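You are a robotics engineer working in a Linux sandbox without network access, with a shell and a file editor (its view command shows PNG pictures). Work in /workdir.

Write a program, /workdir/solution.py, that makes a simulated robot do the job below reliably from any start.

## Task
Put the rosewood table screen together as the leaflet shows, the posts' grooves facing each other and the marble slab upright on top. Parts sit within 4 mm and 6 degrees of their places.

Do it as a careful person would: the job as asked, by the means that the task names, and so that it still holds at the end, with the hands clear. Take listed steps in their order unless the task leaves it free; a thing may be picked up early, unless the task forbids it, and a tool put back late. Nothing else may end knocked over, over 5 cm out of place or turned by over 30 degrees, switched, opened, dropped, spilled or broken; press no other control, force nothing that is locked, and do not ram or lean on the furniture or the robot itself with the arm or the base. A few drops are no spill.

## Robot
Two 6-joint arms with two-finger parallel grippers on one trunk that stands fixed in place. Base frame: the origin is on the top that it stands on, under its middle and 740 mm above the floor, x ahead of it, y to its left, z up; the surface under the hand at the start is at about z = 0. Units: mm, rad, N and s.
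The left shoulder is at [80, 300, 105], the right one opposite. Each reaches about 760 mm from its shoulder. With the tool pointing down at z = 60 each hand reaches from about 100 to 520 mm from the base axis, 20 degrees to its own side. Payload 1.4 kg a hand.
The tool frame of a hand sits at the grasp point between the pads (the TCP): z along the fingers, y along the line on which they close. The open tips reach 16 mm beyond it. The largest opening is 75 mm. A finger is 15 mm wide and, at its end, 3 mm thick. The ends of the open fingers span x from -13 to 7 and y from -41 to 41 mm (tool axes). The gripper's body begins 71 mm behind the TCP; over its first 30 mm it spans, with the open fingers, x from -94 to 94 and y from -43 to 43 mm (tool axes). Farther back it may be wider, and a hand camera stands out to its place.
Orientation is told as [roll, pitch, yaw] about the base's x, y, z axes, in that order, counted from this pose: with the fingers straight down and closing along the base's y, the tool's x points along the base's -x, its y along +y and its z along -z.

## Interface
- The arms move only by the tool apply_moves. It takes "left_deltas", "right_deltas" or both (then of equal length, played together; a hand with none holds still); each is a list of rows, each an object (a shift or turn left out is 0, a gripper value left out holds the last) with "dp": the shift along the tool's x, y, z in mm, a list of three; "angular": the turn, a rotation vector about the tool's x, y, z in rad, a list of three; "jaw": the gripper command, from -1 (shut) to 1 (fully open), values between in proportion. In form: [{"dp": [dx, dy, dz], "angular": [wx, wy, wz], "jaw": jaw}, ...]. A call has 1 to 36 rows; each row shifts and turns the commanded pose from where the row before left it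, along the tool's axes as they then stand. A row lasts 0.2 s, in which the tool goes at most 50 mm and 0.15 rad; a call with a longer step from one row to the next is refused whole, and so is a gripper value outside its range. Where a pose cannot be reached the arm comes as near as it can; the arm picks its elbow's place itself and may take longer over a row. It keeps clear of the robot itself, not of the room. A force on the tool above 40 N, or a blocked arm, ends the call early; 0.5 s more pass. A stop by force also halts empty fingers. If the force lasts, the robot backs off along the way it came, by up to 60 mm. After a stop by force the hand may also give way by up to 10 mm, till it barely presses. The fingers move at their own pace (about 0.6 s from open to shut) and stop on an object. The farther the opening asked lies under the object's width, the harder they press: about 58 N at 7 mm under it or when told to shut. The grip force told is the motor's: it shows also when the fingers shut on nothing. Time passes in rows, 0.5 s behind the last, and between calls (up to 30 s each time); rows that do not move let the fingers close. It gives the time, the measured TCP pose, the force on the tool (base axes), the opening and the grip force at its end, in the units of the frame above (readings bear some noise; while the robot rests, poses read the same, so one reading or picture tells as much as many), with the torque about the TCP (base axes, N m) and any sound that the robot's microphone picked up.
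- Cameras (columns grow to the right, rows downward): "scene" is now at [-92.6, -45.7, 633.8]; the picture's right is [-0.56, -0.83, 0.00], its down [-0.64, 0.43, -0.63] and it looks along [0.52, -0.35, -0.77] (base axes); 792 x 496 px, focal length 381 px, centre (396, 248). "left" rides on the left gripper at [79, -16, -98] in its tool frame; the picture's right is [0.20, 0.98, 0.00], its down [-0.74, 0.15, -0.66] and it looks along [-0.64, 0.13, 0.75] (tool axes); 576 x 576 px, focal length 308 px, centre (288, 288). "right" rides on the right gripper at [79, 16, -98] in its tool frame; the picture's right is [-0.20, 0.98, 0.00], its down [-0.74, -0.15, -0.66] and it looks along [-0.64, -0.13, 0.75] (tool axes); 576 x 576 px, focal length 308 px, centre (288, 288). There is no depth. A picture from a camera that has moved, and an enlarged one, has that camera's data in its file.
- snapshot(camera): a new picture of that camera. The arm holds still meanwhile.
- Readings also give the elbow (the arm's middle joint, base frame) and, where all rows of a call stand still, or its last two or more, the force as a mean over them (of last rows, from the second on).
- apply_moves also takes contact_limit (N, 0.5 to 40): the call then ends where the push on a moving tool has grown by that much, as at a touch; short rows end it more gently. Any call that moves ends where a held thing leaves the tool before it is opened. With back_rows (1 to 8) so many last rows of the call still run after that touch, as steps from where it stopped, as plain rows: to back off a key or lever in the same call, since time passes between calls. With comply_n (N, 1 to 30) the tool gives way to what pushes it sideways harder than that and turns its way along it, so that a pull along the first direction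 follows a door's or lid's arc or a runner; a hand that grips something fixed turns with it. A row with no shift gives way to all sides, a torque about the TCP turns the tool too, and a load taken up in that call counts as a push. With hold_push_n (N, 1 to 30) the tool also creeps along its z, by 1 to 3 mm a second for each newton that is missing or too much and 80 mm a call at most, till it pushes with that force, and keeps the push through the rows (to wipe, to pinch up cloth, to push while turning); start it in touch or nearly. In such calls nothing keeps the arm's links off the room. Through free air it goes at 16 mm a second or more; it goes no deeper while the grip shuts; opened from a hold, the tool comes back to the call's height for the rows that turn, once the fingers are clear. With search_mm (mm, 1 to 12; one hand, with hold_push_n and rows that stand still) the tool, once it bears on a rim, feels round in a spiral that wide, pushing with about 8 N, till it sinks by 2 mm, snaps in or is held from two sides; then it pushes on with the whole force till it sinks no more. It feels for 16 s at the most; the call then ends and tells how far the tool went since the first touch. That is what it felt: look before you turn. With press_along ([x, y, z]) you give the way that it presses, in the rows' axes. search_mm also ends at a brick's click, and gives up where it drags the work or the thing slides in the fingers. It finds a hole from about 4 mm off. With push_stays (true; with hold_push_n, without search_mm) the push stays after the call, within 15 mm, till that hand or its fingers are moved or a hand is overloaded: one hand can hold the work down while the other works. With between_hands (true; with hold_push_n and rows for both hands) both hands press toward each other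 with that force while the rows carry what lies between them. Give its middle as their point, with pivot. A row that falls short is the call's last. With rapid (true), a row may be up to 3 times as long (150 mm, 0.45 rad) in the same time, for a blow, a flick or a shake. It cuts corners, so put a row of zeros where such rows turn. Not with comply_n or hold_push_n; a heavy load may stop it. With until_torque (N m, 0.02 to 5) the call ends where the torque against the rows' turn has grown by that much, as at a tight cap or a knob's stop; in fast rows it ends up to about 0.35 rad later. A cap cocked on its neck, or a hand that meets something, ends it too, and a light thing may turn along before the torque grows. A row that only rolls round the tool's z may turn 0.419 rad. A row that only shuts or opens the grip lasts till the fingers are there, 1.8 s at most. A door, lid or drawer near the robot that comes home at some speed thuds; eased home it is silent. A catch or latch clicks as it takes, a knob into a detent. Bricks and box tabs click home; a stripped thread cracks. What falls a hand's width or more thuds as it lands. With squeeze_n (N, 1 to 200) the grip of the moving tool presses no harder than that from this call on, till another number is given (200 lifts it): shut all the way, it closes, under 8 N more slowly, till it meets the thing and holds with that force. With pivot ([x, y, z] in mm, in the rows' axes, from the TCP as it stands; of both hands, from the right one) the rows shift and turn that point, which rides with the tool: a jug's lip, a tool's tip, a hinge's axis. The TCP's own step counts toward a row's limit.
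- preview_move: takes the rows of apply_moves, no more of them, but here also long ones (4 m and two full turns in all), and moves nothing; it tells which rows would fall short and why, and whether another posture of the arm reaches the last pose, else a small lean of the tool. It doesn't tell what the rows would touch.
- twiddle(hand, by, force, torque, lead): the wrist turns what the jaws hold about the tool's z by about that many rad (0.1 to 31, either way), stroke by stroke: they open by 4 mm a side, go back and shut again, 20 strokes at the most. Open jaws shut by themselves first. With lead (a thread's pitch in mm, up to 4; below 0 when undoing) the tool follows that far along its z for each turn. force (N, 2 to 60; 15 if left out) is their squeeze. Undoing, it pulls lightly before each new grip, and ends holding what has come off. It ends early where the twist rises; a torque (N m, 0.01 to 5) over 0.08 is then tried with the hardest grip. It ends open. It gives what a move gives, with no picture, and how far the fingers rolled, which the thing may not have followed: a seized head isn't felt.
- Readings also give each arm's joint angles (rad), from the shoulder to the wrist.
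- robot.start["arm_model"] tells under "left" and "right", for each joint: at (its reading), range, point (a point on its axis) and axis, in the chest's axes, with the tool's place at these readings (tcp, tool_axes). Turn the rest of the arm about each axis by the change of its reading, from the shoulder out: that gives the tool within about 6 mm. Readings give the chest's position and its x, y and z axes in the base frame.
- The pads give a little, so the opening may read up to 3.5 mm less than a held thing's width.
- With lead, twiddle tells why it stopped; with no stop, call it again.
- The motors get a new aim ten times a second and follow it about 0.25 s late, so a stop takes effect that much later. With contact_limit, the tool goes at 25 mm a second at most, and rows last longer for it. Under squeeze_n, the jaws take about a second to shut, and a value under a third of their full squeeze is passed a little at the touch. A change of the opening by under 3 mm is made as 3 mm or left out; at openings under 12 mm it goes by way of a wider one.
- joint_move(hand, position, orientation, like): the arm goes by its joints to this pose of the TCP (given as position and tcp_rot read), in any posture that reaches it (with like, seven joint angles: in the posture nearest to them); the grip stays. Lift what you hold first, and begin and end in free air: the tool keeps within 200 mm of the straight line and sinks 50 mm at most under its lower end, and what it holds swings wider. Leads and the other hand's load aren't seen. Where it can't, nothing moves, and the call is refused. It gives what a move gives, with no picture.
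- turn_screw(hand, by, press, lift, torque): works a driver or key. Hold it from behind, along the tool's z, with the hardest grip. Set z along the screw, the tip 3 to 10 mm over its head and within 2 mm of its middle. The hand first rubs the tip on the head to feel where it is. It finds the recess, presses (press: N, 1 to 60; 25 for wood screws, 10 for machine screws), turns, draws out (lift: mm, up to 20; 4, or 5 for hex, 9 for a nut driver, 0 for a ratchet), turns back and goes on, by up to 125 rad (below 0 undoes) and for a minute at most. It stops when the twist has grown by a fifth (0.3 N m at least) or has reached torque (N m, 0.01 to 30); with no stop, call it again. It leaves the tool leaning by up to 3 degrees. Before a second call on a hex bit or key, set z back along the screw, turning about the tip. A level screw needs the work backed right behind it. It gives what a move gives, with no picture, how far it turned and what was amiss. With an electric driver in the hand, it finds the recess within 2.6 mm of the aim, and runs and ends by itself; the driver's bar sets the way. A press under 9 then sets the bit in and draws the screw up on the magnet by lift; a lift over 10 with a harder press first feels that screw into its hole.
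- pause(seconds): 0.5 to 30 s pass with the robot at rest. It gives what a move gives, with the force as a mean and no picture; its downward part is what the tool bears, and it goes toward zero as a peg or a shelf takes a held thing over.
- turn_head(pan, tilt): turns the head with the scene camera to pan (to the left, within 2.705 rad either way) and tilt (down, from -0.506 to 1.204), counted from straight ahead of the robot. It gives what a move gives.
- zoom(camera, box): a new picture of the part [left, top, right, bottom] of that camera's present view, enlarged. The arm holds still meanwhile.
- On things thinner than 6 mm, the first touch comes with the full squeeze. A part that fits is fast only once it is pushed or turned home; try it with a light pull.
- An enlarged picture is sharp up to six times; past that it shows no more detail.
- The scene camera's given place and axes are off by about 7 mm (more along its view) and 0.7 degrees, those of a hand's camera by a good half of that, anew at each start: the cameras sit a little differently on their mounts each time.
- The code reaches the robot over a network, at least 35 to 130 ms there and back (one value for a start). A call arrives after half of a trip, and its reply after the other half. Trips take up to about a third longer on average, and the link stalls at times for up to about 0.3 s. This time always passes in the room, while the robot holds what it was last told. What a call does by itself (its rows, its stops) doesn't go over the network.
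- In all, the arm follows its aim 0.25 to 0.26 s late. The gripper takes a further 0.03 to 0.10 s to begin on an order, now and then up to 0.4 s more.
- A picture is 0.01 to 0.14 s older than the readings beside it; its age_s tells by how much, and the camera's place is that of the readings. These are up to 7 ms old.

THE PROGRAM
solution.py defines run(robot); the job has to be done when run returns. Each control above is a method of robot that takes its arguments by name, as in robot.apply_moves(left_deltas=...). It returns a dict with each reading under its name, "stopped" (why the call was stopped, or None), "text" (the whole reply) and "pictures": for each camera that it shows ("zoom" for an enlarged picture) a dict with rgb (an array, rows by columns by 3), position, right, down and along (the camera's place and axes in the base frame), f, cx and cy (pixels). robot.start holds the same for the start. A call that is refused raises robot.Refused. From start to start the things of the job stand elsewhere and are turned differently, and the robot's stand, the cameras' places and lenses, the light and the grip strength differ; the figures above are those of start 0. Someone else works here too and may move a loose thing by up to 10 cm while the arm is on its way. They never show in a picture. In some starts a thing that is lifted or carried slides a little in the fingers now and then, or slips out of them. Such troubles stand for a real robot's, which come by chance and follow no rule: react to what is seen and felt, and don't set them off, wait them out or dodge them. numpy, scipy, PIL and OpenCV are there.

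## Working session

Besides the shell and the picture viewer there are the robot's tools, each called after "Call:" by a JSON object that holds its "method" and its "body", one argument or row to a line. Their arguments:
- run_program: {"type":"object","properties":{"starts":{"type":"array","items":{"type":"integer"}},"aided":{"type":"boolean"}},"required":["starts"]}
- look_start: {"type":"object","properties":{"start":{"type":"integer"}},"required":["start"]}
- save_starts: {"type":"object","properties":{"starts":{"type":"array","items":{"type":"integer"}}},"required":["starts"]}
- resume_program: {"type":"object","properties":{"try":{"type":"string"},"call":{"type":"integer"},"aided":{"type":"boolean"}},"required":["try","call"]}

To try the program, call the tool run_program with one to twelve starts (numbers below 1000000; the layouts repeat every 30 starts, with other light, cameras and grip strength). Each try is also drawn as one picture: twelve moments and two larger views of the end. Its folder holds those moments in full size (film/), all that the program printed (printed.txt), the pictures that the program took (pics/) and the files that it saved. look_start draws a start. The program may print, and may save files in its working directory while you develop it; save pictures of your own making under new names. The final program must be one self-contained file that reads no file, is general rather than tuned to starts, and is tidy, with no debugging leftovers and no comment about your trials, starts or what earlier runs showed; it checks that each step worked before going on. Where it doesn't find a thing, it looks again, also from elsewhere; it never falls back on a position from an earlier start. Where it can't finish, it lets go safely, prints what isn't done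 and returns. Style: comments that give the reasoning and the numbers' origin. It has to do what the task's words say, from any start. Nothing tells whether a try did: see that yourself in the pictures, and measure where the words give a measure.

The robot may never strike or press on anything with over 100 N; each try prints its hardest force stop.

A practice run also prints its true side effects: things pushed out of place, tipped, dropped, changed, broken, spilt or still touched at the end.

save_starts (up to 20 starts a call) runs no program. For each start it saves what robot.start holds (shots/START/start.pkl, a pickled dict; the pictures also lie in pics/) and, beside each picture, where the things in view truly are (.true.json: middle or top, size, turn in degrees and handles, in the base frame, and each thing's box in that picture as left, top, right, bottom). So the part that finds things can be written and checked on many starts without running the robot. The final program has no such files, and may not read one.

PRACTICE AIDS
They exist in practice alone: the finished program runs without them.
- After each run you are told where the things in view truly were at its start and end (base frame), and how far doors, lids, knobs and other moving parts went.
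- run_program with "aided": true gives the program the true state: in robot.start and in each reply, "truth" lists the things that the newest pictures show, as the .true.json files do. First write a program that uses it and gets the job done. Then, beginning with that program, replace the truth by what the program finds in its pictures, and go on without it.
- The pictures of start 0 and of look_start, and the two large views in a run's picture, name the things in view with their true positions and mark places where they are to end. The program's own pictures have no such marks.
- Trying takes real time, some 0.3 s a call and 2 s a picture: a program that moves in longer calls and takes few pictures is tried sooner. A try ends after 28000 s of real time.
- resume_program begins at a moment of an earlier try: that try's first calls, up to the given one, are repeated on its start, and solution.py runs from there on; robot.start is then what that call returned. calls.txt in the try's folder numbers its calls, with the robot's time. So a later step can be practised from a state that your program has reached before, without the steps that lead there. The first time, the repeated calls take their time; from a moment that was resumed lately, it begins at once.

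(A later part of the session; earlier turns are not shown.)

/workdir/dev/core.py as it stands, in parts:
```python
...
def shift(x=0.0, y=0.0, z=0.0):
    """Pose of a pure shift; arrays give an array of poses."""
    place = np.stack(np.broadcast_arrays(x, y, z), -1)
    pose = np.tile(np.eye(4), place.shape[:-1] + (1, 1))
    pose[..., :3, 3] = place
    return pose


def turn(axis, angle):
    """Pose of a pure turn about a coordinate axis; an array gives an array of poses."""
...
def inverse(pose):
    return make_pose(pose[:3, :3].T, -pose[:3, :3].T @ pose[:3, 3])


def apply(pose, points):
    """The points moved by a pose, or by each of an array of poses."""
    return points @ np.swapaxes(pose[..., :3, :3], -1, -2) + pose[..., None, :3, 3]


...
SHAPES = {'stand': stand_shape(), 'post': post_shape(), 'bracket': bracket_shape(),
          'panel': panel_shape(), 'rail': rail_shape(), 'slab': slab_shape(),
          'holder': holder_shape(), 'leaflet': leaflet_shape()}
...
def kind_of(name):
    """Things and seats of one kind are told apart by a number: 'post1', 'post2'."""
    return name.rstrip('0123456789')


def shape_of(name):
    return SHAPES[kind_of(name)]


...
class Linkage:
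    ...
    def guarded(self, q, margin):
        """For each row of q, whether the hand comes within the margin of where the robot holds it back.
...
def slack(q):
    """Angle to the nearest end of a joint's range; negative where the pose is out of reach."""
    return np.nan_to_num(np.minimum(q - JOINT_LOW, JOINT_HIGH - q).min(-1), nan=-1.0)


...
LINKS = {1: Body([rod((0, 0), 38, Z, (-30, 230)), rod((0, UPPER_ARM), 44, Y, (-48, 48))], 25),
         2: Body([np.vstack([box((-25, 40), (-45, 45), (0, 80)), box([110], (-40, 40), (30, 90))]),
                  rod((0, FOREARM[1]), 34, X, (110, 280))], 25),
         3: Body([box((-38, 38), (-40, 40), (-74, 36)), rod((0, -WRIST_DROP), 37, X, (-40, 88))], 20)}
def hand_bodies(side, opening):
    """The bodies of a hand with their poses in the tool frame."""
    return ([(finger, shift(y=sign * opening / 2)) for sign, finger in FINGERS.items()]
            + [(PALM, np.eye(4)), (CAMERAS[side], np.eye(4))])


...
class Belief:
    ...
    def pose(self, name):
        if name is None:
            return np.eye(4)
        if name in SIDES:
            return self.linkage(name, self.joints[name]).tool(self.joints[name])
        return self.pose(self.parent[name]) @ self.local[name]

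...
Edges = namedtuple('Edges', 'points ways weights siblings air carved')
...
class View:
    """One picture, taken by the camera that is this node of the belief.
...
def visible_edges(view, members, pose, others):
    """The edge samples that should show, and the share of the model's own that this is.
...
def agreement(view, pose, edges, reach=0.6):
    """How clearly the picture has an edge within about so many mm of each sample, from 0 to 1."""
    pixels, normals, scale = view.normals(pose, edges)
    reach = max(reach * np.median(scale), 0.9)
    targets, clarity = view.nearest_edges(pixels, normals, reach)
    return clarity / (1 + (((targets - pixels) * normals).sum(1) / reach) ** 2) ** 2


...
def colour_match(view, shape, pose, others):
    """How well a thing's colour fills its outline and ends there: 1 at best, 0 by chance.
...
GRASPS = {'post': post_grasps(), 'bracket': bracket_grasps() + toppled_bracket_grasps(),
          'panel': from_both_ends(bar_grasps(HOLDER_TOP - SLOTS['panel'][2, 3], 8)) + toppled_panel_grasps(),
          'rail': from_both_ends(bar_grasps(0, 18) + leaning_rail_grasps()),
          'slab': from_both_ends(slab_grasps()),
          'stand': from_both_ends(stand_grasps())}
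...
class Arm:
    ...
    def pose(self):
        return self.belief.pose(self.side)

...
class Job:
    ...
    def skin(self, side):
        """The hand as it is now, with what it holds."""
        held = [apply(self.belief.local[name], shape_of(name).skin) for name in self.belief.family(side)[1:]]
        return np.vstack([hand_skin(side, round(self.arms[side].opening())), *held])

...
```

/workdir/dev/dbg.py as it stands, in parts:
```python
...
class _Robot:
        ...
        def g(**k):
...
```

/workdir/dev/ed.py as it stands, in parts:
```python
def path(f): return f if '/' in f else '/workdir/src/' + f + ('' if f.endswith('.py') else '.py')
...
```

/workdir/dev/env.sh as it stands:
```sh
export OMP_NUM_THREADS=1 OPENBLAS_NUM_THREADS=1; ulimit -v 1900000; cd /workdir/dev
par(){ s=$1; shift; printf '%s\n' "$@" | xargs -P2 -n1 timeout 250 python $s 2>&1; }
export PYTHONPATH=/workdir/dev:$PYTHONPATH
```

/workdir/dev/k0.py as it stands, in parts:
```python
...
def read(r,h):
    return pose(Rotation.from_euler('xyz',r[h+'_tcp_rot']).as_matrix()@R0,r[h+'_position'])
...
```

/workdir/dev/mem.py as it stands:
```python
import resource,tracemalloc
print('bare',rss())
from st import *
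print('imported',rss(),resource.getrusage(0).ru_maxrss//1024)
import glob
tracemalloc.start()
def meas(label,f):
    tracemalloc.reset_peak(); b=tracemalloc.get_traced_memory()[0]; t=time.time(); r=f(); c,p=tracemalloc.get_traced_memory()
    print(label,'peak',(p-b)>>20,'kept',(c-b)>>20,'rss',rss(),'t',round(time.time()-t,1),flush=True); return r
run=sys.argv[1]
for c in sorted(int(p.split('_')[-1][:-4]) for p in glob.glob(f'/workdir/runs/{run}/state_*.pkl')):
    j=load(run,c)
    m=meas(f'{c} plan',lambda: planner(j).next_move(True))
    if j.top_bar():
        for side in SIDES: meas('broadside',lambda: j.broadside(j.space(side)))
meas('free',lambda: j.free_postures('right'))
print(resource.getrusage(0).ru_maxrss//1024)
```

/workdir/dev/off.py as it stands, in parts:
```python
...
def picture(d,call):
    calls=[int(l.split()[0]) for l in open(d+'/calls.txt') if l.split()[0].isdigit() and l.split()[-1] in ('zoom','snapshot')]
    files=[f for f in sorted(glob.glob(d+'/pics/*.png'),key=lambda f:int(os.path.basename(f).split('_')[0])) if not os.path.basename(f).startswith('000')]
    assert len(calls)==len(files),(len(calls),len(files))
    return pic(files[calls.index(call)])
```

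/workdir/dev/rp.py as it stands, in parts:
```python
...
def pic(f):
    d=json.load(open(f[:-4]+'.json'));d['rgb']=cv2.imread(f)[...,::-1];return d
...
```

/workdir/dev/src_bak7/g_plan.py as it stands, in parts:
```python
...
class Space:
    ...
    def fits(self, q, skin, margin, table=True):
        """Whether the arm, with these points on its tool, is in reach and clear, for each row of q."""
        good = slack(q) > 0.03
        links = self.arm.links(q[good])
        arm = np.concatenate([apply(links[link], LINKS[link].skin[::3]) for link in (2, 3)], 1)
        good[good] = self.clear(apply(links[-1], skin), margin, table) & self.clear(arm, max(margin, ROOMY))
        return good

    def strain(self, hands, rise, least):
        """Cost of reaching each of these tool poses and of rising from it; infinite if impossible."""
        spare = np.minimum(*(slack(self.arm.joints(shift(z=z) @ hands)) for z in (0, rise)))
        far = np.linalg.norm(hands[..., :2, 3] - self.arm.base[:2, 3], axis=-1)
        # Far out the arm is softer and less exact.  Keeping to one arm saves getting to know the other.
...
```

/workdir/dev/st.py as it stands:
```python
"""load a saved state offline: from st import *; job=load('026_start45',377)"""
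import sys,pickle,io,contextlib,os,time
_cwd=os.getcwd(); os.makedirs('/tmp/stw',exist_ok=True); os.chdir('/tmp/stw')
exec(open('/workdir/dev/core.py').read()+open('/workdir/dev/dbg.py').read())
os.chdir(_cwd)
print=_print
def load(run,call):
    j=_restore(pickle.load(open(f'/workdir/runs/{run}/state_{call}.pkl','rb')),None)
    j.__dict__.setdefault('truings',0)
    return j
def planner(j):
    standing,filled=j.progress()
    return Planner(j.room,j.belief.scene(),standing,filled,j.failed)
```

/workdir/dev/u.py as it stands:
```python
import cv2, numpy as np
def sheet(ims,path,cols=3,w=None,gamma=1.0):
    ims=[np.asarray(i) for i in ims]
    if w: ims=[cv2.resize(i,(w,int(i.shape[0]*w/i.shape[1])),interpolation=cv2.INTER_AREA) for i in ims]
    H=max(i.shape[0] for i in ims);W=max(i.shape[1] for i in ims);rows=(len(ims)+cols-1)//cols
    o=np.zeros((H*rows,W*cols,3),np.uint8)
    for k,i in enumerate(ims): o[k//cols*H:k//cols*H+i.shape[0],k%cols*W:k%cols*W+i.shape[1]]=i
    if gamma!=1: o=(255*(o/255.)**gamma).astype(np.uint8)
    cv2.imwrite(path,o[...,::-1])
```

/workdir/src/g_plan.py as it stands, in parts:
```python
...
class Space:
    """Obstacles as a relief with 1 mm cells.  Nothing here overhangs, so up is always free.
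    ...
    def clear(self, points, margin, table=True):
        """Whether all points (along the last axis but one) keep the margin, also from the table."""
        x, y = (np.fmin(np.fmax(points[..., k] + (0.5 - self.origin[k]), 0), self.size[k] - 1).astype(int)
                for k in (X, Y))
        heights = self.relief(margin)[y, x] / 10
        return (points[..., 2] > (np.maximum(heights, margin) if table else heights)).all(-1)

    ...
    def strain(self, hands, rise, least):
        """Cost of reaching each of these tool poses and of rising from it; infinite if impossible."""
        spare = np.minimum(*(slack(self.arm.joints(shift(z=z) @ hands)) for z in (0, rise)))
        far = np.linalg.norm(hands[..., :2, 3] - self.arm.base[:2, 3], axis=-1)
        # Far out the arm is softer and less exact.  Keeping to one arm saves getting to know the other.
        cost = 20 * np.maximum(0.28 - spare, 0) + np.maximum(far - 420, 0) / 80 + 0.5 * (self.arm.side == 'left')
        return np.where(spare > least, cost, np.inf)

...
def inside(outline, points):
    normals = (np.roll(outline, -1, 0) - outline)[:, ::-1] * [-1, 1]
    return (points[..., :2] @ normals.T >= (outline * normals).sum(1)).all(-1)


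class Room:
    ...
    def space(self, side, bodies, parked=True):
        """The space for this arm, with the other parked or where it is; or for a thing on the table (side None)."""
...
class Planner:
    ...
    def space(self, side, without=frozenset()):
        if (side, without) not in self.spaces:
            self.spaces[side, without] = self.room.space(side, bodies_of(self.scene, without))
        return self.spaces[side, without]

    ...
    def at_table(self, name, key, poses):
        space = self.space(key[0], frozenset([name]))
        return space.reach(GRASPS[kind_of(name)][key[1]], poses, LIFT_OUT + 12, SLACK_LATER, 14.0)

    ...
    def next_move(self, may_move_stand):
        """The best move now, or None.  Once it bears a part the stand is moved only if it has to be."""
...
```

View /tmp/b.png

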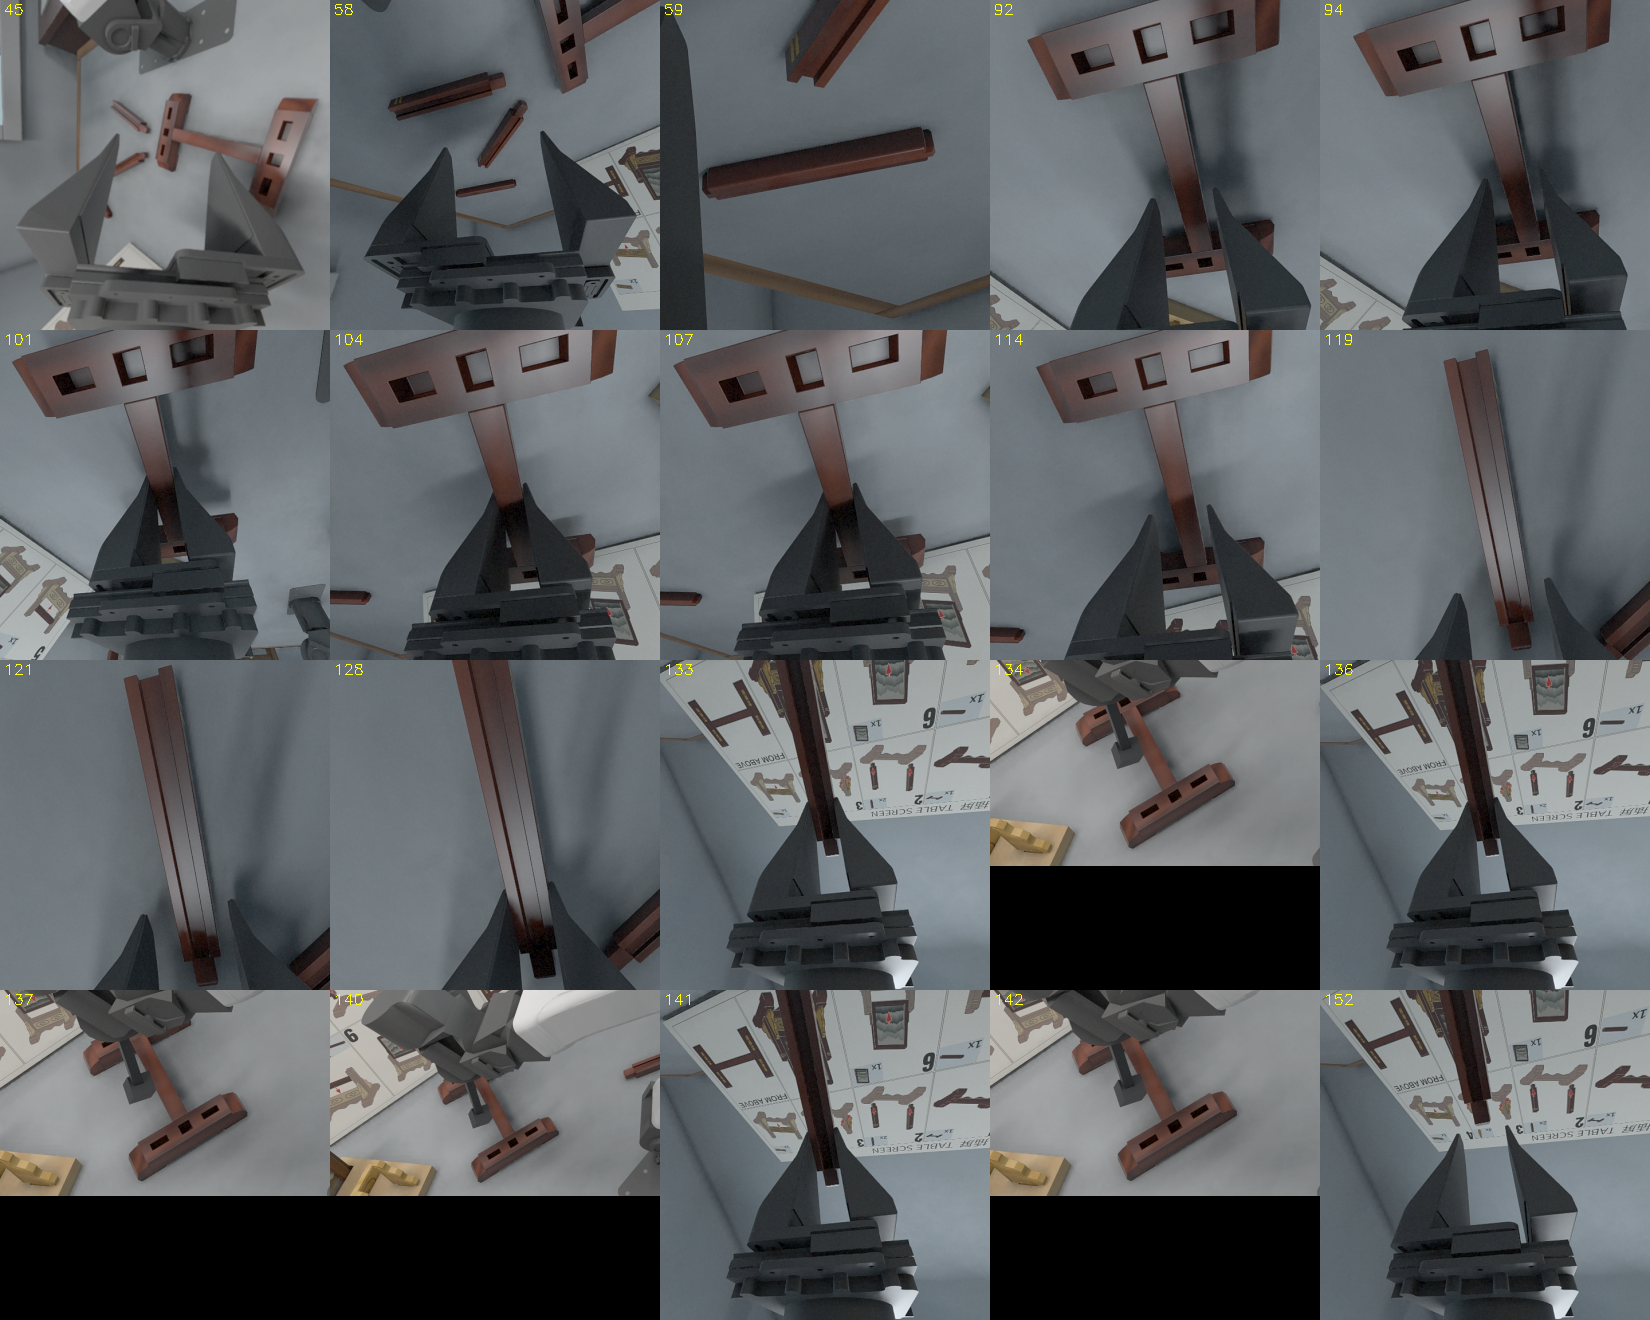

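```bash
cd /workdir/dev; . ./env.sh; sed -n 1,260p ../src/g_plan.py; grep -n "def guarded" -A25 ../src/c_body.py
```

```text
# ---------------------------------------------------------------------------------------------
# Where an arm has room
# ---------------------------------------------------------------------------------------------

TIGHT = 2.5            # least clearance of a hand that creeps, guided by a close look
ROOMY = 18.0           # clearance on the way: a moving arm trails its aim and cuts corners
SLACK_NOW, SLACK_LATER = 0.07, 0.13    # rad to spare in the joints, now and for later steps
WALL = 3000.0
DETOURS = np.array([(0, 0, 40), (0, 0, 90), (0, 0, 150), (60, 0, 40), (-60, 0, 40), (0, 60, 40), (0, -60, 40),
                    (40, 90, 120), (40, -90, 120)])    # shifts of the hand that may lead round an obstacle


def grown(points, margin):
    """Outline from above of the points, with a margin round it."""
    angles = np.arange(16 if margin else 1) * np.pi / 8
    points = points[:, None, :2] + margin * np.c_[np.cos(angles), np.sin(angles)]
    return cv2.convexHull(points.reshape(-1, 2).astype(np.float32))[:, 0]


def prisms_of(bodies, margin=0.0):
    """Outline from above and height of each solid."""
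    solids = [apply(pose, solid) for body, pose in bodies for solid in body.solids]
    return [(grown(solid, margin), solid[:, 2].max() + margin) for solid in solids]


def bodies_of(scene, without=()):
    return [(shape_of(name), pose) for name, pose in scene.items() if name not in without]


def open_skin(side, grasp):
    return hand_skin(side, grasp.opening)


def laden_skin(side, grasp, name):
    return np.vstack([hand_skin(side, grasp.width), apply(inverse(grasp.pose), shape_of(name).skin)])


class Space:
    """Obstacles as a relief with 1 mm cells.  Nothing here overhangs, so up is always free.

    `terraces` are nested outlines with the height that is to be kept inside them; outside the
    first there is wall.  `arm` is the linkage that is to move among the obstacles.
    """

    def __init__(self, prisms, terraces=(), arm=None):
        self.prisms, self.terraces, self.arm = sorted(prisms, key=lambda prism: prism[1]), terraces, arm
        outlines = np.vstack([outline for outline, _ in terraces or prisms])
        self.origin = outlines.min(0) - 45
        self.size = (outlines.max(0) + 45 - self.origin).astype(int)
        self.reliefs = {}

    def relief(self, margin):
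        """Heights in tenths of a millimetre, grown by the margin."""
        if margin not in self.reliefs:
            heights = np.full(self.size[::-1], 10 * (WALL if self.terraces else -WALL), np.int16)
            for outline, top in self.terraces:
                cv2.fillConvexPoly(heights, (outline - self.origin).astype(np.int32), 10 * (top + margin))
            for outline, top in self.prisms:
                outline = np.round((outline - self.origin) * 8).astype(np.int32)
                cv2.fillConvexPoly(heights, outline, 10 * float(top + margin), shift=3)
                cv2.polylines(heights, [outline], True, 10 * float(top + margin), int(2 * margin), shift=3)
            self.reliefs[margin] = heights
        return self.reliefs[margin]

    def clear(self, points, margin, table=True):
        """Whether all points (along the last axis but one) keep the margin, also from the table."""
        x, y = (np.fmin(np.fmax(points[..., k] + (0.5 - self.origin[k]), 0), self.size[k] - 1).astype(int)
                for k in (X, Y))
        heights = self.relief(margin)[y, x] / 10
        return (points[..., 2] > (np.maximum(heights, margin) if table else heights)).all(-1)

    def tightness(self, side, grasp, hand):
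        """Cost of how near the hand, shut or open, comes to anything."""
        skin = apply(hand, np.vstack([hand_skin(side, grasp.width), open_skin(side, grasp)]))
        cost = np.inf
        for margin, then in ((TIGHT, 3.0), (4.0, 1.0), (6.5, 0.0)):
            if skin[:, 2].min() < TIGHT or not self.clear(skin, margin, table=False):
                break
            cost = then
        return cost

    def fits(self, q, skin, margin, table=True, arm_margin=ROOMY):
        """Whether the arm, with these points on its tool, is in reach and clear, for each row of q."""
        # To be held back does no harm, so for a pick in a tight spot it may be risked.
        good = (slack(q) > 0.03) & ~self.arm.guarded(q, min(2 * margin - 7, 10))
        links = self.arm.links(q[good])
        arm = np.concatenate([apply(links[link], LINKS[link].skin[::3]) for link in (2, 3)], 1)
        good[good] = self.clear(apply(links[-1], skin), margin, table) & self.clear(arm, max(margin, arm_margin))
        return good

    def strain(self, hands, rise, least):
        """Cost of reaching each of these tool poses and of rising from it; infinite if impossible."""
        spare = np.minimum(*(slack(self.arm.joints(shift(z=z) @ hands)) for z in (0, rise)))
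        far = np.linalg.norm(hands[..., :2, 3] - self.arm.base[:2, 3], axis=-1)
        # Far out the arm is softer and less exact.  Keeping to one arm saves getting to know the other.
        cost = 20 * np.maximum(0.28 - spare, 0) + np.maximum(far - 420, 0) / 80 + 0.5 * (self.arm.side == 'left')
        return np.where(spare > least, cost, np.inf)

    def reach(self, grasp, poses, rise, least, margin):
        """Cost of holding a part at each of many poses; the check of the clearance is coarse."""
        hands = poses @ grasp.pose
        cost = self.strain(hands, rise, least)
        good = np.isfinite(cost)
        skin = open_skin(self.arm.side, grasp)[::17]
        good[good] = self.fits(self.arm.joints(hands[good]), skin, margin, table=False)
        return np.where(good, cost + grasp.cost, np.inf)

    def way_out(self, hand, skin):
        """Shifts to the corners of a way from a tight spot into free air, or None."""
        way = self.straight_way(hand, skin)
        if way is not None:
            return way[None]
        if self.fits(self.arm.joints(shift(z=[4]) @ hand), skin, TIGHT - 0.5)[0]:
            for rise in (40 * UP, 64 * UP):
                way = self.straight_way(shift(*rise) @ hand, skin)
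                if way is not None:
                    return np.array([rise, rise + way])
        return None

    def straight_way(self, hand, skin):
        """The shift along a short straight way into free air, or None."""
        # The fingers close along a level line, and slide off a part at right angles to it.
        level = apply(turn(Z, np.array([0, 4, 1, 3, 5, 7, 2, 6]) * np.pi / 4), np.cross(hand[None, :3, 1], UP))[:, 0]
        ways = [UP] + [unit(way + rise * UP) for rise in (1.5, 0.5, 0) for way in level]
        found = []
        for way in ways:
            steps = np.arange(1, 45)[:, None] * 4.0 * way
            q = self.arm.joints(shift(*steps.T) @ hand)
            for k in range(1, min([len(steps)] + [end for end, _ in found]), 2):
                if slack(q[k]) < 0.05 or not self.fits(q[k - 1:k + 1], skin, TIGHT - 0.5).all():
                    break
                if self.fits(q[k:k + 1], skin, ROOMY + 2)[0]:
                    found.append((k - 8, steps[k]))    # a later way has to be 30 mm shorter to win
                    break
        return found[-1][1] if found else None

    def route(self, start, goal, skin, margin):
        """Joint angles of the corners of the shortest free way through some likely postures, or None."""
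        ends = np.clip([start, goal], JOINT_LOW + 0.04, JOINT_HIGH - 0.04)    # either may be at a limit
        aside = self.arm.joints(shift(*DETOURS.T)[:, None] @ self.arm.tool(ends)).reshape(-1, 6)
        reared = [q + share * (np.r_[q[0], PARKED[1:4], q[4:]] - q) for q in ends for share in (0.35, 0.7, 1)]
        lifted = [q - [0, shoulder, elbow, 0, 0, 0] for q in ends
                  for shoulder, elbow in ((0.15, 0), (0.3, 0), (0.5, 0), (0.3, -0.1), (0.6, -0.15), (0, 0.2))]
        nodes = np.vstack([aside, reared, lifted, *(np.r_[q[0], PARKED[1:]] for q in ends)])
        nodes = np.vstack([ends, nodes[self.fits(nodes, skin, margin) & (slack(nodes) > 0.05)]])
        lengths = np.linalg.norm((nodes[:, None] - nodes) * [1, 1, 1, 0.6, 0.5, 0.3], axis=2) + 0.1

        @functools.cache
        def free(i, j):
            way = self.arm.between(nodes[i], nodes[j], 12)
            return all(self.fits(way[k::4], skin, margin, arm_margin=margin).all() for k in (2, 0, 1, 3))

        # Checking a leg is slow, so only those of the shortest way are checked, and struck out.
        while (onward := dijkstra(lengths, indices=1, return_predecessors=True)[1])[0] >= 0:
            path = [0]
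            while path[-1] != 1:
                path.append(onward[path[-1]])
            blocked = next((leg for leg in zip(path, path[1:]) if not free(*leg)), None)
            if blocked is None:
                return [*nodes[path[1:-1]], goal]
            lengths[blocked] = lengths[blocked[::-1]] = np.inf
        return None


def inside(outline, points):
    normals = (np.roll(outline, -1, 0) - outline)[:, ::-1] * [-1, 1]
    return (points[..., :2] @ normals.T >= (outline * normals).sum(1)).all(-1)


class Room:
    """What is not part of the job: the robot's fixed parts, the resting arm, other kits and walls."""

    def __init__(self, belief, parked, first_reach):
        self.belief, self.parked, self.first_reach = belief, parked, first_reach
        self.known = np.zeros((0, 3))
        self.limits = self.top = self.terraces = None

    def widen(self, scene):
        """Table and room are convex, so all is safe that lies between things known to be safe."""
        middle = np.mean([pose[:3, 3] for name, pose in scene.items() if kind_of(name) != 'leaflet'], 0)
        for name, pose in scene.items():
            if kind_of(name) != 'leaflet':
                self.known = np.vstack([self.known, apply(pose, shape_of(name).corners)])
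            elif abs(inverse(pose)[0] @ [*middle, 1]) < 340:    # not the leaflet of the next kit
                self.known = np.vstack([self.known, apply(pose, box((-210, 210), [0], [0]))])
        # The robot stands on the table, too.  The things lie well inside the table's rim.
        feet = np.clip(self.known, [30, -300, 0], [30, 300, 0])
        points = np.vstack([self.known, feet])
        self.top = grown(points, 45)
        # A robot is set up where it can turn about: its elbows stand out by 190 mm.
        turrets = np.array([arm.base[:3, 3] for arm in NOMINAL.values()])
        self.limits = grown(np.vstack([grown(points, 170), grown(self.first_reach, 30), grown(turrets, 215)]), 0)
        # Beyond this kit's place stands another: small blocks nearby, a column farther off.
        self.terraces = [(self.limits, 150.0), (grown(points, 170), 40.0), (self.top, -WALL)]

    def farther_out(self, side):
        """The resting posture, turned away from the other arm as far as the room is known to be free."""
        best, outward = self.parked[side], np.sign(NOMINAL[side].base[1, 3])
        for yaw in np.arange(best[0] * outward + 0.1, 0.85, 0.1):
            q = np.r_[yaw * outward, best[1:]]
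            if not all(inside(self.limits, apply(pose, body.corners)).all()
                       for body, pose in NOMINAL[side].bodies(q, WIDEST)):
                break
            best = q
        return best

    def spots(self, step):
        """A grid of poses on the table, within good reach of an arm."""
        places = np.mgrid[100:560:step, -640:640:step].reshape(2, -1).T
        away = np.min([np.linalg.norm(places - arm.base[:2, 3], axis=1) for arm in NOMINAL.values()], 0)
        places = places[inside(self.top, places) & (away < 440)]
        return (shift(*places.T)[:, None] @ turn(Z, np.arange(0, 360, 15) * DEG)).reshape(-1, 4, 4)

    def space(self, side, bodies, parked=True):
        """The space for this arm, with the other parked or where it is; or for a thing on the table (side None)."""
        postures = self.parked if parked else self.belief.joints
        resting = [piece for other in SIDES if side not in (None, other)
                   for piece in self.belief.linkage(other).bodies(postures[other], WIDEST)]
        # The robot holds an arm back when it comes within some 28 mm of the other.
        prisms = prisms_of(bodies + self.belief.fixed_bodies()) + prisms_of(resting, 28.0)
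        return Space(prisms, self.terraces, side and self.belief.linkage(side))


# ---------------------------------------------------------------------------------------------
# Planning.  Costs are on one scale, on which an extra pick and place is ten.
# ---------------------------------------------------------------------------------------------

HOVER = 8.0            # height over the mouth of a seat at which a part is lined up
LIFT_OUT = SLOT_DEPTH + HOVER
EXTRA_MOVE = 10.0
TOPPLING = ('bracket', 'panel')    # 8 mm thin: on the table they stand, but may fall over
# Degrees by which the hand may lean sideways, as the pads will square the part up: away from the
# slab, which stands right beside the panel, or toward a part at the limit of its reach.
LEANS = {'panel': (0, 5, -5, 7, -7, 9, -9)}
# Heights from which a bar may slide home by itself, as the hand cannot always follow between the posts.
# The panel always does: pushed down with a tenon beside its groove, it would wedge 16 mm above its seat.
DROPS = {'panel': range(24, 33, 4), 'rail': range(0, 37, 4)}
OUT_OF_REACH = 35.0    # a seat for which the stand will have to be dragged, with its parts in it

# One pick and place.  `hand` is the tool's pose at the pick and `goal` the part's at the end, both
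# in the base frame; the part is let go `drop` above the goal, which lies in `seat`, if in any.
# `ways` lead into free air: from the pick, from the lifted part, from the entry and from the goal.
Move = namedtuple('Move', 'name side grasp hand goal seat drop ways', defaults=[None])
NO_MOVE = (np.inf, None)


def entry_of(name, pose, seated):
    """Where a part waits before it goes down to this pose; a bracket also keeps off its post."""
    kind = kind_of(name)
    if not seated:
        return shift(z=LIFT_OUT) @ pose
    return shift(z=TRAVEL[kind] + HOVER) @ pose @ shift(x=-4.0 * (kind == 'bracket'))


def frame_of(seats):
    """The stand with parts in these seats, in its own frame."""
    return Space(prisms_of(bodies_of({'stand': np.eye(4), **{seat: SEATS[seat] for seat in seats}})))


def free_ways(*ends):
71:    def guarded(self, q, margin):
72-        """For each row of q, whether the hand comes within the margin of where the robot holds it back.
73-
74-        The robot keeps it off its own body, going by the readings.  The sizes are fitted to some
75-        300 poses at which preview_move begins to refuse, and are good to about 5 mm.
76-        """
77-        nominal = NOMINAL[self.side]
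78-        near = (q[:, 2] > 2.1) | (q[:, 0] * np.sign(nominal.base[1, 3]) < -1.0)    # folded, or turned inward
79-        links = nominal.links(q[near])
80-        hand = apply(links[-1], hand_skin(self.side, 40)[::7])
81-        x, y, z = np.moveaxis((hand - links[1][:, None, :3, 3]) @ links[1][:, :3, :3], 2, 0)
82-        gaps = [(np.hypot(x, z) - 42, np.abs(y) - 38), (np.hypot(x, y) - 38, np.abs(z - 115) - 115)]    # upper arm
83-        x, y, z = np.moveaxis(hand - nominal.base[:3, 3], 2, 0)
84-        gaps += [(np.maximum(x - 40, np.abs(y) - 100), z - 57), (np.hypot(x, y) - 45, z - 75)]    # turret
85-        x, y, z = np.moveaxis(hand, 2, 0)
86-        gaps += [(np.hypot(x, y) - 54, z - 52), (np.hypot(x, y) - 36, z - 100)]    # trunk
87-        near[near] = np.any([(np.maximum(*pair) < margin).any(1) for pair in gaps], 0)
88-        return near
89-
90-    def bodies(self, q, opening):
91-        """The moving bodies with their poses in the base frame."""
92-        links = self.links(q)
93-        return ([(body, links[-1] @ pose) for body, pose in hand_bodies(self.side, opening)]
94-                + [(body, links[link]) for link, body in LINKS.items()])
95-
96-
```

```bash
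cd /workdir/dev; . ./env.sh; grep -n -i "post" ../src/b_parts.py; grep -n "def relabel" -A14 ../src/d_belief.py; grep -l "obs.pkl" *.py; cat build.py
```

```text
6:POST_X = 78.0          # centre mortises, from the middle of the stand
8:POST_LENGTH = 125.0    # above the shoulder
27:    mortises = [box((-6.25, 6.25), (-6.25, 6.25), (9, FOOT_TOP)) + [POST_X, 0, 0]]
28:    mortises += both([box((-4.25, 4.25), (-9.25, 9.25), (13, FOOT_TOP)) + [POST_X, BRACKET_Y, 0]], Y)
32:def post_shape():
34:    length = (0, POST_LENGTH)
87:SHAPES = {'stand': stand_shape(), 'post': post_shape(), 'bracket': bracket_shape(),
94:    """Things and seats of one kind are told apart by a number: 'post1', 'post2'."""
105:RESTS = {'post': [shift(53.5, 0, 9 + roll % 2) @ turn(Y, -90 * DEG) @ turn(Z, roll * 90 * DEG) for roll in range(4)],
116:SEATS = {'post1': shift(POST_X, 0, FOOT_TOP) @ turn(Z, np.pi), 'post2': shift(-POST_X, 0, FOOT_TOP),
117:         **{f'bracket{n + 1}': shift(x * POST_X, y * BRACKET_Y, FOOT_TOP) @ turn(Z, -y * 90 * DEG)
122:BARS = ('panel', 'rail', 'slab')    # these slide down the posts' grooves
123:ORDER = ('post', 'bracket', *BARS)
126:TRAVEL = {'post': 18.0, 'bracket': 14.0, 'panel': POST_LENGTH, 'rail': POST_LENGTH - PANEL_HEIGHT,
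127:          'slab': POST_LENGTH - PANEL_HEIGHT - RAIL_HEIGHT}
130:WEIGHTS = {'stand': 2.5, 'post': 0.4, 'bracket': 0.1, 'panel': 0.4, 'rail': 0.4, 'slab': 3.0}
138:SYMMETRIES = {'post': BOTH_WAYS[:1], 'bracket': BOTH_WAYS[:1], 'panel': BOTH_WAYS, 'rail': BOTH_WAYS, 'slab': BOTH_WAYS}
81:    def relabel(self, name, symmetry):
82-        """Count a thing's pose in another frame, in which it looks the same."""
83-        slot, into = self.slots[name], adjoint(inverse(symmetry))
84-        self.local[name] = self.local[name] @ symmetry
85-        self.cov[slot] = into @ self.cov[slot]
86-        self.cov[:, slot] = self.cov[:, slot] @ into.T
87-
88-    def drop(self, name):
89-        for member in self.family(name):
90-            del self.parent[member], self.local[member]
91-
92-    def loosen(self, name, cov):
93-        self.cov[self.slots[name], self.slots[name]] += cov
94-
95-    def things(self):
b1.py
b2.py
c10.py
c2.py
c3.py
c4.py
c5.py
c6.py
c7.py
c8.py
c9.py
dbg.py
dbgl.py
dbgx.py
e5.py
e6.py
g1.py
o2.py
import glob,sys,base64,zlib
src=''.join(open(f).read() for f in sorted(glob.glob('/workdir/src/[a-z]_*.py'))).rstrip()+'\n'
open('/workdir/dev/core.py','w').write(src)
if len(sys.argv)>1:
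    extra=''
    for f in sys.argv[1:]:
        if f.endswith('.py'): extra+='\n'+open('/workdir/dev/'+f).read()
        elif f.endswith('.pkl'): extra+='\nSTATE=%r\n'%base64.b64encode(zlib.compress(open(f,'rb').read())).decode()
        elif '=' in f: extra+='\nOPT.update(%s)\n'%f
    open('/workdir/solution.py','w').write(src+extra)
```

```bash
cd /workdir/dev; . ./env.sh; python - <<'E'
p='../src/g_plan.py'; s=open(p).read()
old=s[s.index("        good = (slack(q) > 0.03) & ~self.arm.guarded"):s.index("    def strain(")]
new='''        good = slack(q) > 0.03
        for rows in np.array_split(np.flatnonzero(good), good.sum() // 300 + 1):    # in batches, to spare memory
            links = self.arm.links(q[rows])
            arm = np.concatenate([apply(links[link], LINKS[link].skin[::3]) for link in (2, 3)], 1)
            # To be held back does no harm, so for a pick in a tight spot it may be risked.
            good[rows] = (self.clear(apply(links[-1], skin), margin, table) & self.clear(arm, max(margin, arm_margin))
                          & ~self.arm.guarded(q[rows], min(2 * margin - 7, 10)))
        return good

'''
s=s.replace(old,new).replace('''        # To be held back does no harm, so for a pick in a tight spot it may be risked.
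        good = slack(q) > 0.03''','''        good = slack(q) > 0.03''')
open(p,'w').write(s)
E
sed -n 82,93p ../src/g_plan.py; python build.py; timeout 400 python mem.py 076_start215; sed -n 32,40p ../src/b_parts.py; sed -n 103,114p ../src/b_parts.py; cat e6.py | head -40
```

```text
    def fits(self, q, skin, margin, table=True, arm_margin=ROOMY):
        """Whether the arm, with these points on its tool, is in reach and clear, for each row of q."""
        good = slack(q) > 0.03
        for rows in np.array_split(np.flatnonzero(good), good.sum() // 300 + 1):    # in batches, to spare memory
            links = self.arm.links(q[rows])
            arm = np.concatenate([apply(links[link], LINKS[link].skin[::3]) for link in (2, 3)], 1)
            # To be held back does no harm, so for a pick in a tight spot it may be risked.
            good[rows] = (self.clear(apply(links[-1], skin), margin, table) & self.clear(arm, max(margin, arm_margin))
                          & ~self.arm.guarded(q[rows], min(2 * margin - 7, 10)))
        return good

    def strain(self, hands, rise, least):
bare 12
imported 133 193
63 plan peak 414 kept 1 rss 325 t 41.5
83 plan peak 413 kept 0 rss 336 t 41.5
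116 plan peak 79 kept 0 rss 336 t 2.8
141 plan peak 40 kept 0 rss 336 t 1.6
173 plan peak 47 kept 0 rss 336 t 1.6
207 plan peak 115 kept 0 rss 336 t 7.0
241 plan peak 92 kept 0 rss 336 t 3.9
274 plan peak 69 kept 0 rss 336 t 1.7
295 plan peak 69 kept 0 rss 336 t 1.8
324 plan peak 46 kept 0 rss 336 t 1.0
359 plan peak 42 kept 0 rss 336 t 1.4
415 plan peak 39 kept 0 rss 336 t 1.4
broadside peak 20 kept 0 rss 336 t 0.1
broadside peak 20 kept 0 rss 336 t 0.2
463 plan peak 47 kept 0 rss 336 t 0.6
broadside peak 20 kept 0 rss 336 t 0.1
broadside peak 20 kept 0 rss 336 t 0.2
651 plan peak 47 kept 0 rss 336 t 0.6
broadside peak 20 kept 0 rss 336 t 0.1
broadside peak 20 kept 0 rss 336 t 0.2
free peak 14 kept 0 rss 336 t 0.4
533
def post_shape():
    """Upright, groove toward +x, origin at the shoulder above the square tenon."""
    length = (0, POST_LENGTH)
    return Shape([box((-9, 4), (-10, 10), length), *both([box((4, 9), (4.5, 10), length)], Y),
                  chamfered(6, 6, (-18, 0), below=(1.5, 2))], 'rosewood')


def bracket_shape():
    """Upright, straight edge toward +x, origin at the shoulder above the tenon."""
# The first is how a thing is delivered or set down; the others come only of a fall.
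FLAT = shift(0, PANEL_HEIGHT / 2, 4) @ turn(X, 90 * DEG)
RESTS = {'post': [shift(53.5, 0, 9 + roll % 2) @ turn(Y, -90 * DEG) @ turn(Z, roll * 90 * DEG) for roll in range(4)],
         'bracket': [shift(z=14)] + [shift(24, 0, height) @ turn(Y, -90 * DEG) @ turn(Z, roll * DEG)
                                     for roll, height in ((90, 4), (-90, 4), (180, 18))],
         'panel': [np.eye(4), shift(-PANEL_HEIGHT / 2, 0, TENON_X) @ turn(Y, 90 * DEG), FLAT],
         **{kind: [np.eye(4)] for kind in ('stand', 'rail', 'holder', 'leaflet')}}

# Where the parts stand in the holder as it is delivered.
SLOTS = {**{f'bracket{n + 1}': shift(-48, y, HOLDER_TOP) for n, y in enumerate((-60, -20, 20, 60))},
         'panel': shift(0, 0, 6) @ turn(Z, 90 * DEG), 'slab': shift(46.4, 0, 6) @ turn(Z, 90 * DEG)}

from off import *
ims=[]
for run,call in (('26_start41',518),('25_start46',490),('25_start50',492),('25_start50',497),('26_start33',499),('25_start60',488)):
  d=glob.glob('/workdir/runs/0*'+run)[0];O=pickle.load(open(d+'/obs.pkl','rb'))
  o=[o for o in O if o['call']==call and o['parent'] in SIDES][0];v=View('r',picture(d,call))
  oth=[(b,inverse(o['cam'])@p,1.0) for b,p in hand_bodies(o['parent'],13.6)[:3]];pose=inverse(o['cam'])@o['local']
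  e,_=visible_edges(v,[(SHAPES['slab'],np.eye(4))],pose,oth);im=(255*(v.rgb/255)**.6).astype(np.uint8)
  for q in v.project(apply(pose,e.points)): cv2.circle(im,(int(round(q[0])),int(round(q[1]))),0,(0,255,0),-1)
  ims.append(im)
sheet(ims,'/tmp/a.png',cols=3)
```

```bash
cd /workdir/dev; . ./env.sh; sed -n '260,$p' ../src/g_plan.py | grep -n "\.clear(\|\.reach(\|def \|spots(" ; cat off.py; cat > mem2.py <<'E'
from st import *
import tracemalloc,traceback
o=Space.clear
seen={}
def c(s,points,*a,**k):
    if points.nbytes>8e6:
        f=traceback.extract_stack()[-2]; key=(f.name,f.lineno); seen[key]=max(seen.get(key,0),points.nbytes>>20)
    return o(s,points,*a,**k)
Space.clear=c
for n in (63,207):
    planner(load('076_start215',n)).next_move(True); print(seen)
E
python mem2.py
```

```text
3:def free_ways(*ends):
13:def cheapest(options):
27:    def __init__(self, room, scene, standing, filled, failed):
39:    def moved(self, name, goal):
45:    def space(self, side, without=frozenset()):
50:    def parts_for(self, seat):
55:    def gone_by(self, seat):
59:    def toppled(self, name):
62:    def suits(self, name, grasp):
68:    def picks(self, name, gone=frozenset()):
94:    def rest_of(self, name, as_it_lies=False):
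106:    def table_keys(self, name, as_it_lies=False):
112:    def beginnings(self, name, gone):
120:    def holds(self, seat, pose, present, stands, keys, least):
129:                    cost = space.reach(grasp, stands @ end, TRAVEL[kind] + HOVER + 14 - drop, least, 100 * least)
134:    def endings(self, seat, present, stands, keys, least):
155:    def ways_out(self, name, key):
165:    def takeable(self, name, options, count):
169:    def first_passable(self, name, options, seat, helps=bool):
187:    def is_free(self, name, poses, margin, without=frozenset()):
190:        return (self.space(None, without | {name}).clear(skin, margin, table=False)
193:    def at_table(self, name, key, poses):
195:        return space.reach(GRASPS[kind_of(name)][key[1]], poses, LIFT_OUT + 12, SLACK_LATER, 14.0)
197:    def lay(self, name, poses, then, helps=bool, as_it_lies=False):
210:    def relay(self, name, worth, future, helps=bool, as_it_lies=False):
221:        poses = self.room.spots(30) @ rest
231:    def options_for(self, seat, present):
239:    def set_in(self, name, seat, options):
245:    def part_move(self):
267:    def raise_up(self, name, as_it_lies=False):
273:    def outlook(self, stands, least):
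286:    def better_places(self, go_on_here):
288:        here, stands = self.scene['stand'], self.room.spots(20)
291:        blocks = {name: ~Space(prisms_of([(shape_of(name), self.scene[name])])).clear(skin, 14.0, table=False)
303:    def lift_stand(self, goal):
310:    def drag_stand(self, goal):
316:        legs = [(self.space(side, self.assembly).reach(grasp, way, 20.0, SLACK_NOW + 0.03, 8.0)
333:    def toward(self, goal, in_the_way):
344:    def next_move(self, may_move_stand):
import os,pickle,glob,json,sys
os.chdir('/tmp')
exec(open('/workdir/dev/core.py').read()+open('/workdir/dev/dbg.py').read())
os.chdir('/workdir/dev')
from rp import pic
pr=_print; overlay=_overlay
from u import sheet
def state(run,c):
    d=glob.glob(f'/workdir/runs/0*{run}')[0]
    return d,_restore(pickle.load(open(f'{d}/state_{c}.pkl','rb')),None)
def show(idx=None,cols=4): sheet([cv2.imdecode(o,1)[...,::-1] for o in (_OV if idx is None else [_OV[i] for i in idx])],'/tmp/a.png',cols=cols)
def picture(d,call):
    calls=[int(l.split()[0]) for l in open(d+'/calls.txt') if l.split()[0].isdigit() and l.split()[-1] in ('zoom','snapshot')]
    files=[f for f in sorted(glob.glob(d+'/pics/*.png'),key=lambda f:int(os.path.basename(f).split('_')[0])) if not os.path.basename(f).startswith('000')]
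    assert len(calls)==len(files),(len(calls),len(files))
    return pic(files[calls.index(call)])
{('is_free', 1694): 85, ('better_places', 1795): 24}
{('is_free', 1694): 85, ('better_places', 1795): 24}
```

```bash
cd /workdir/dev; . ./env.sh; sed -n '260,$p' ../src/g_plan.py | sed -n '187,192p;286,302p'; cat rp.py | head -20
```

```text
    def is_free(self, name, poses, margin, without=frozenset()):
        """Whether the table is free for a thing at each of these poses."""
        skin = apply(poses, shape_of(name).skin[::5])
        return (self.space(None, without | {name}).clear(skin, margin, table=False)
                & inside(self.room.top, skin[:, ::5]).all(1))

    def better_places(self, go_on_here):
        """Poses for the stand that are worth the move, their costs, and the things that lie there."""
        here, stands = self.scene['stand'], self.room.spots(20)
        stands = stands[self.is_free('stand', stands, 14.0, self.assembly | self.low)]
        skin = apply(stands, SHAPES['stand'].skin[::5])
        blocks = {name: ~Space(prisms_of([(shape_of(name), self.scene[name])])).clear(skin, 14.0, table=False)
                  for name in self.low}
        offsets = inverse(here) @ stands
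        effort = np.linalg.norm(offsets[:, :2, 3], axis=1) / 100 + np.arccos(np.clip(offsets[:, 0, 0], -1, 1))
        costs = self.outlook(stands, SLACK_LATER) + EXTRA_MOVE * (1 + sum(blocks.values()))
        costs += effort * (4.0 if self.standing else 0.2)
        for name in filter(self.toppled, self.parts_for(self.next_seats[0])):    # the hand needs room round it
            costs += np.maximum(250 - np.linalg.norm(stands[:, :2, 3] - self.scene[name][:2, 3], axis=1), 0) / 6
        worthwhile = costs < (self.outlook(here @ BOTH_WAYS, SLACK_NOW + 0.02).min() if go_on_here else np.inf)
        order = np.argsort(costs)[:worthwhile.sum()]
        return stands[order], costs[order], [[name for name in blocks if blocks[name][k]] for k in order]

import json,cv2,glob,pickle,numpy as np
def pic(f):
    d=json.load(open(f[:-4]+'.json'));d['rgb']=cv2.imread(f)[...,::-1];return d
def rundir(n): return glob.glob(f'/workdir/runs/{int(n):03d}_*')[0]
```

```bash
cd /workdir/dev; . ./env.sh; python - <<'E'
p='../src/g_plan.py'; s=open(p).read()
s=s.replace('''        for rows in np.array_split(np.flatnonzero(good), good.sum() // 300 + 1):    # in batches, to spare memory
''','''        for rows in batches(np.flatnonzero(good)):
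''')
s=s.replace('''def bodies_of(scene''','''def batches(rows):
    """The points of many thousand poses at once would fill a gigabyte."""
    return np.array_split(rows, len(rows) // 300 + 1)


def bodies_of(scene''')
old=s[s.index("        skin = apply(poses, shape_of(name).skin[::5])\n"):s.index("    def at_table(")]
new='''        space = self.space(None, without | {name})
        skins = (apply(some, shape_of(name).skin[::5]) for some in batches(poses))
        return np.concatenate([space.clear(skin, margin, table=False) & inside(self.room.top, skin[:, ::5]).all(1)
                               for skin in skins])

'''
s=s.replace(old,new)
open(p,'w').write(s)
E
python build.py; grep -n "is_free" ../src/*.py; (timeout 400 python mem.py 076_start215 > /tmp/mem.txt &) ; cat > ends.py <<'E'
from off import *
print=pr
out=[]
runs=sorted(glob.glob('/workdir/runs/07[0-6]_*/obs.pkl'))
print(len(runs), sorted({round(g.opening) for g in GRASPS['post']}))
shape=SHAPES['post']
for f in runs:
    d=os.path.dirname(f); O=pickle.load(open(f,'rb'))
    for o in O:
        if kind_of(o['name'])!='post' or o['parent'] is not None or o['observer']=='scene camera': continue
        side=o['observer'].split()[0]; pose=o['measured']
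        c=(o['cam']@pose@[0,0,62,1])[:3]
        if np.linalg.norm(c)>150 or abs(o['local'][2,2])>0.5: continue
        try: v=View('r',picture(d,o['call']))
        except Exception as e: continue
        out.append((os.path.basename(d),o['call'],side,pose,o['cam'],c))
pickle.dump(out,open('/tmp/ends.pkl','wb')); print(len(out))
E
python ends.py; sleep 45; cat /tmp/mem.txt
```

```text
../src/g_plan.py:451:    def is_free(self, name, poses, margin, without=frozenset()):
../src/g_plan.py:487:        poses = poses[self.is_free(name, poses, 25.0) & future.is_free(name, poses, 25.0)]
../src/g_plan.py:493:            then += sum(1.5 * ~self.is_free(name, fallen, margin) for margin in (55.0, 85.0))
../src/g_plan.py:554:        stands = stands[self.is_free('stand', stands, 14.0, self.assembly | self.low)]
../src/g_plan.py:579:        if not self.is_free('stand', way[2:], 4.0, self.assembly).all():
34 [34, 36]
249
bare 12
imported 133 193
63 plan peak 227 kept 1 rss 300 t 43.4
```

```bash
cd /workdir/dev; . ./env.sh; cat > ends2.py <<'E'
from off import *
print=pr
shape=SHAPES['post']; D=pickle.load(open('/tmp/ends.pkl','rb'))
def flip(z): return shift(z=z)@turn(X,np.pi)@shift(z=-z)
R=[]
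for run,call,side,pose,cam,c in D:
    p=picture('/workdir/runs/'+run,call); v=View('r',p)
    v.grey=np.maximum(np.median(pic(f'/workdir/runs/{run}/pics/000_{side}.png')['rgb'][::4,::4].astype(np.float32),(0,1)),1)
    oth=[(b,inverse(cam)@q,1.0) for b,q in hand_bodies(side,35)[:3]]
    row=[]
    def ev(P):
        e,sh=visible_edges(v,[(shape,np.eye(4))],P,oth)
        k=np.abs(e.ways[:,2])<0.5; k|=e.points[:,2]<0
        e=Edges(*(f[k] for f in e))
        if not len(e.points): return 0,0
        return (e.weights*(agreement(v,P,e,1.0)-0.3)).sum(), colour_match(v,shape,P,[o[:2] for o in oth])
    t=ev(pose); a=ev(pose@flip(62.5)); b=ev(pose@flip(53.5))
    R.append([*t,*a,*b])
R=np.array(R); np.save('/tmp/R.npy',R)
np.set_printoptions(precision=2)
for nm,x in (('edge a',R[:,0]-R[:,2]),('edge b',R[:,0]-R[:,4]),('col a',R[:,1]-R[:,3]),('col b',R[:,1]-R[:,5]),('true',R[:,0]),('a',R[:,2]),('b',R[:,4])):
    print(nm,np.percentile(x,[0,1,5,25,50,75,100]))
for k in np.argsort(R[:,0]-np.maximum(R[:,2],R[:,4]))[:8]: print(D[k][:3],D[k][5],R[k])
E
python ends2.py; cat /tmp/mem.txt | tail -22
```

```text
edge a [-9.51 -5.36  6.87 11.35 12.52 15.24 30.24]
edge b [-5.76  0.    8.23 14.14 15.68 19.29 38.34]
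col a [-0.1  -0.05  0.03  0.05  0.06  0.09  0.41]
col b [-0.04  0.01  0.05  0.07  0.09  0.12  0.22]
true [-11.21  -0.54   7.13  15.07  16.77  19.79  38.1 ]
a [-4.92 -4.29 -1.72  3.24  4.05  4.86 13.5 ]
b [-8.99 -5.54 -3.61 -0.51  0.81  1.62  3.89]
('074_start205', 155, 'right') [ 77.3  -11.82  76.43] [ 1.37  0.88 10.88  0.93 -4.93  0.84]
('072_start195', 143, 'right') [-55.42  47.11  95.74] [-1.04  0.87  5.38  0.97 -2.98  0.79]
('074_start205', 154, 'right') [62.68  0.83 80.31] [-11.21   0.79  -4.92   0.83  -5.62   0.7 ]
('072_start191', 34, 'right') [-45.27 135.29  24.94] [-7.    0.76 -2.64  0.85 -1.23  0.73]
('076_start213', 44, 'right') [-68.66 130.69  17.34] [0. 0. 0. 0. 0. 0.]
('076_start219', 45, 'right') [-135.79  -19.3    12.95] [0. 0. 0. 0. 0. 0.]
('076_start219', 45, 'right') [-97.66  63.07  39.33] [ 4.9   0.39 -4.4  -0.02  1.55  0.22]
('074_start207', 246, 'left') [43.64 -1.33 41.17] [7.81 0.91 1.97 0.89 1.33 0.86]
bare 12
imported 133 193
63 plan peak 227 kept 1 rss 300 t 43.4
83 plan peak 226 kept 0 rss 303 t 41.2
116 plan peak 79 kept 0 rss 303 t 3.0
141 plan peak 40 kept 0 rss 303 t 1.8
173 plan peak 47 kept 0 rss 303 t 1.8
207 plan peak 115 kept 0 rss 303 t 7.8
241 plan peak 92 kept 0 rss 303 t 4.3
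274 plan peak 69 kept 0 rss 303 t 1.8
295 plan peak 69 kept 0 rss 303 t 1.8
324 plan peak 46 kept 0 rss 303 t 1.0
359 plan peak 42 kept 0 rss 303 t 1.5
```

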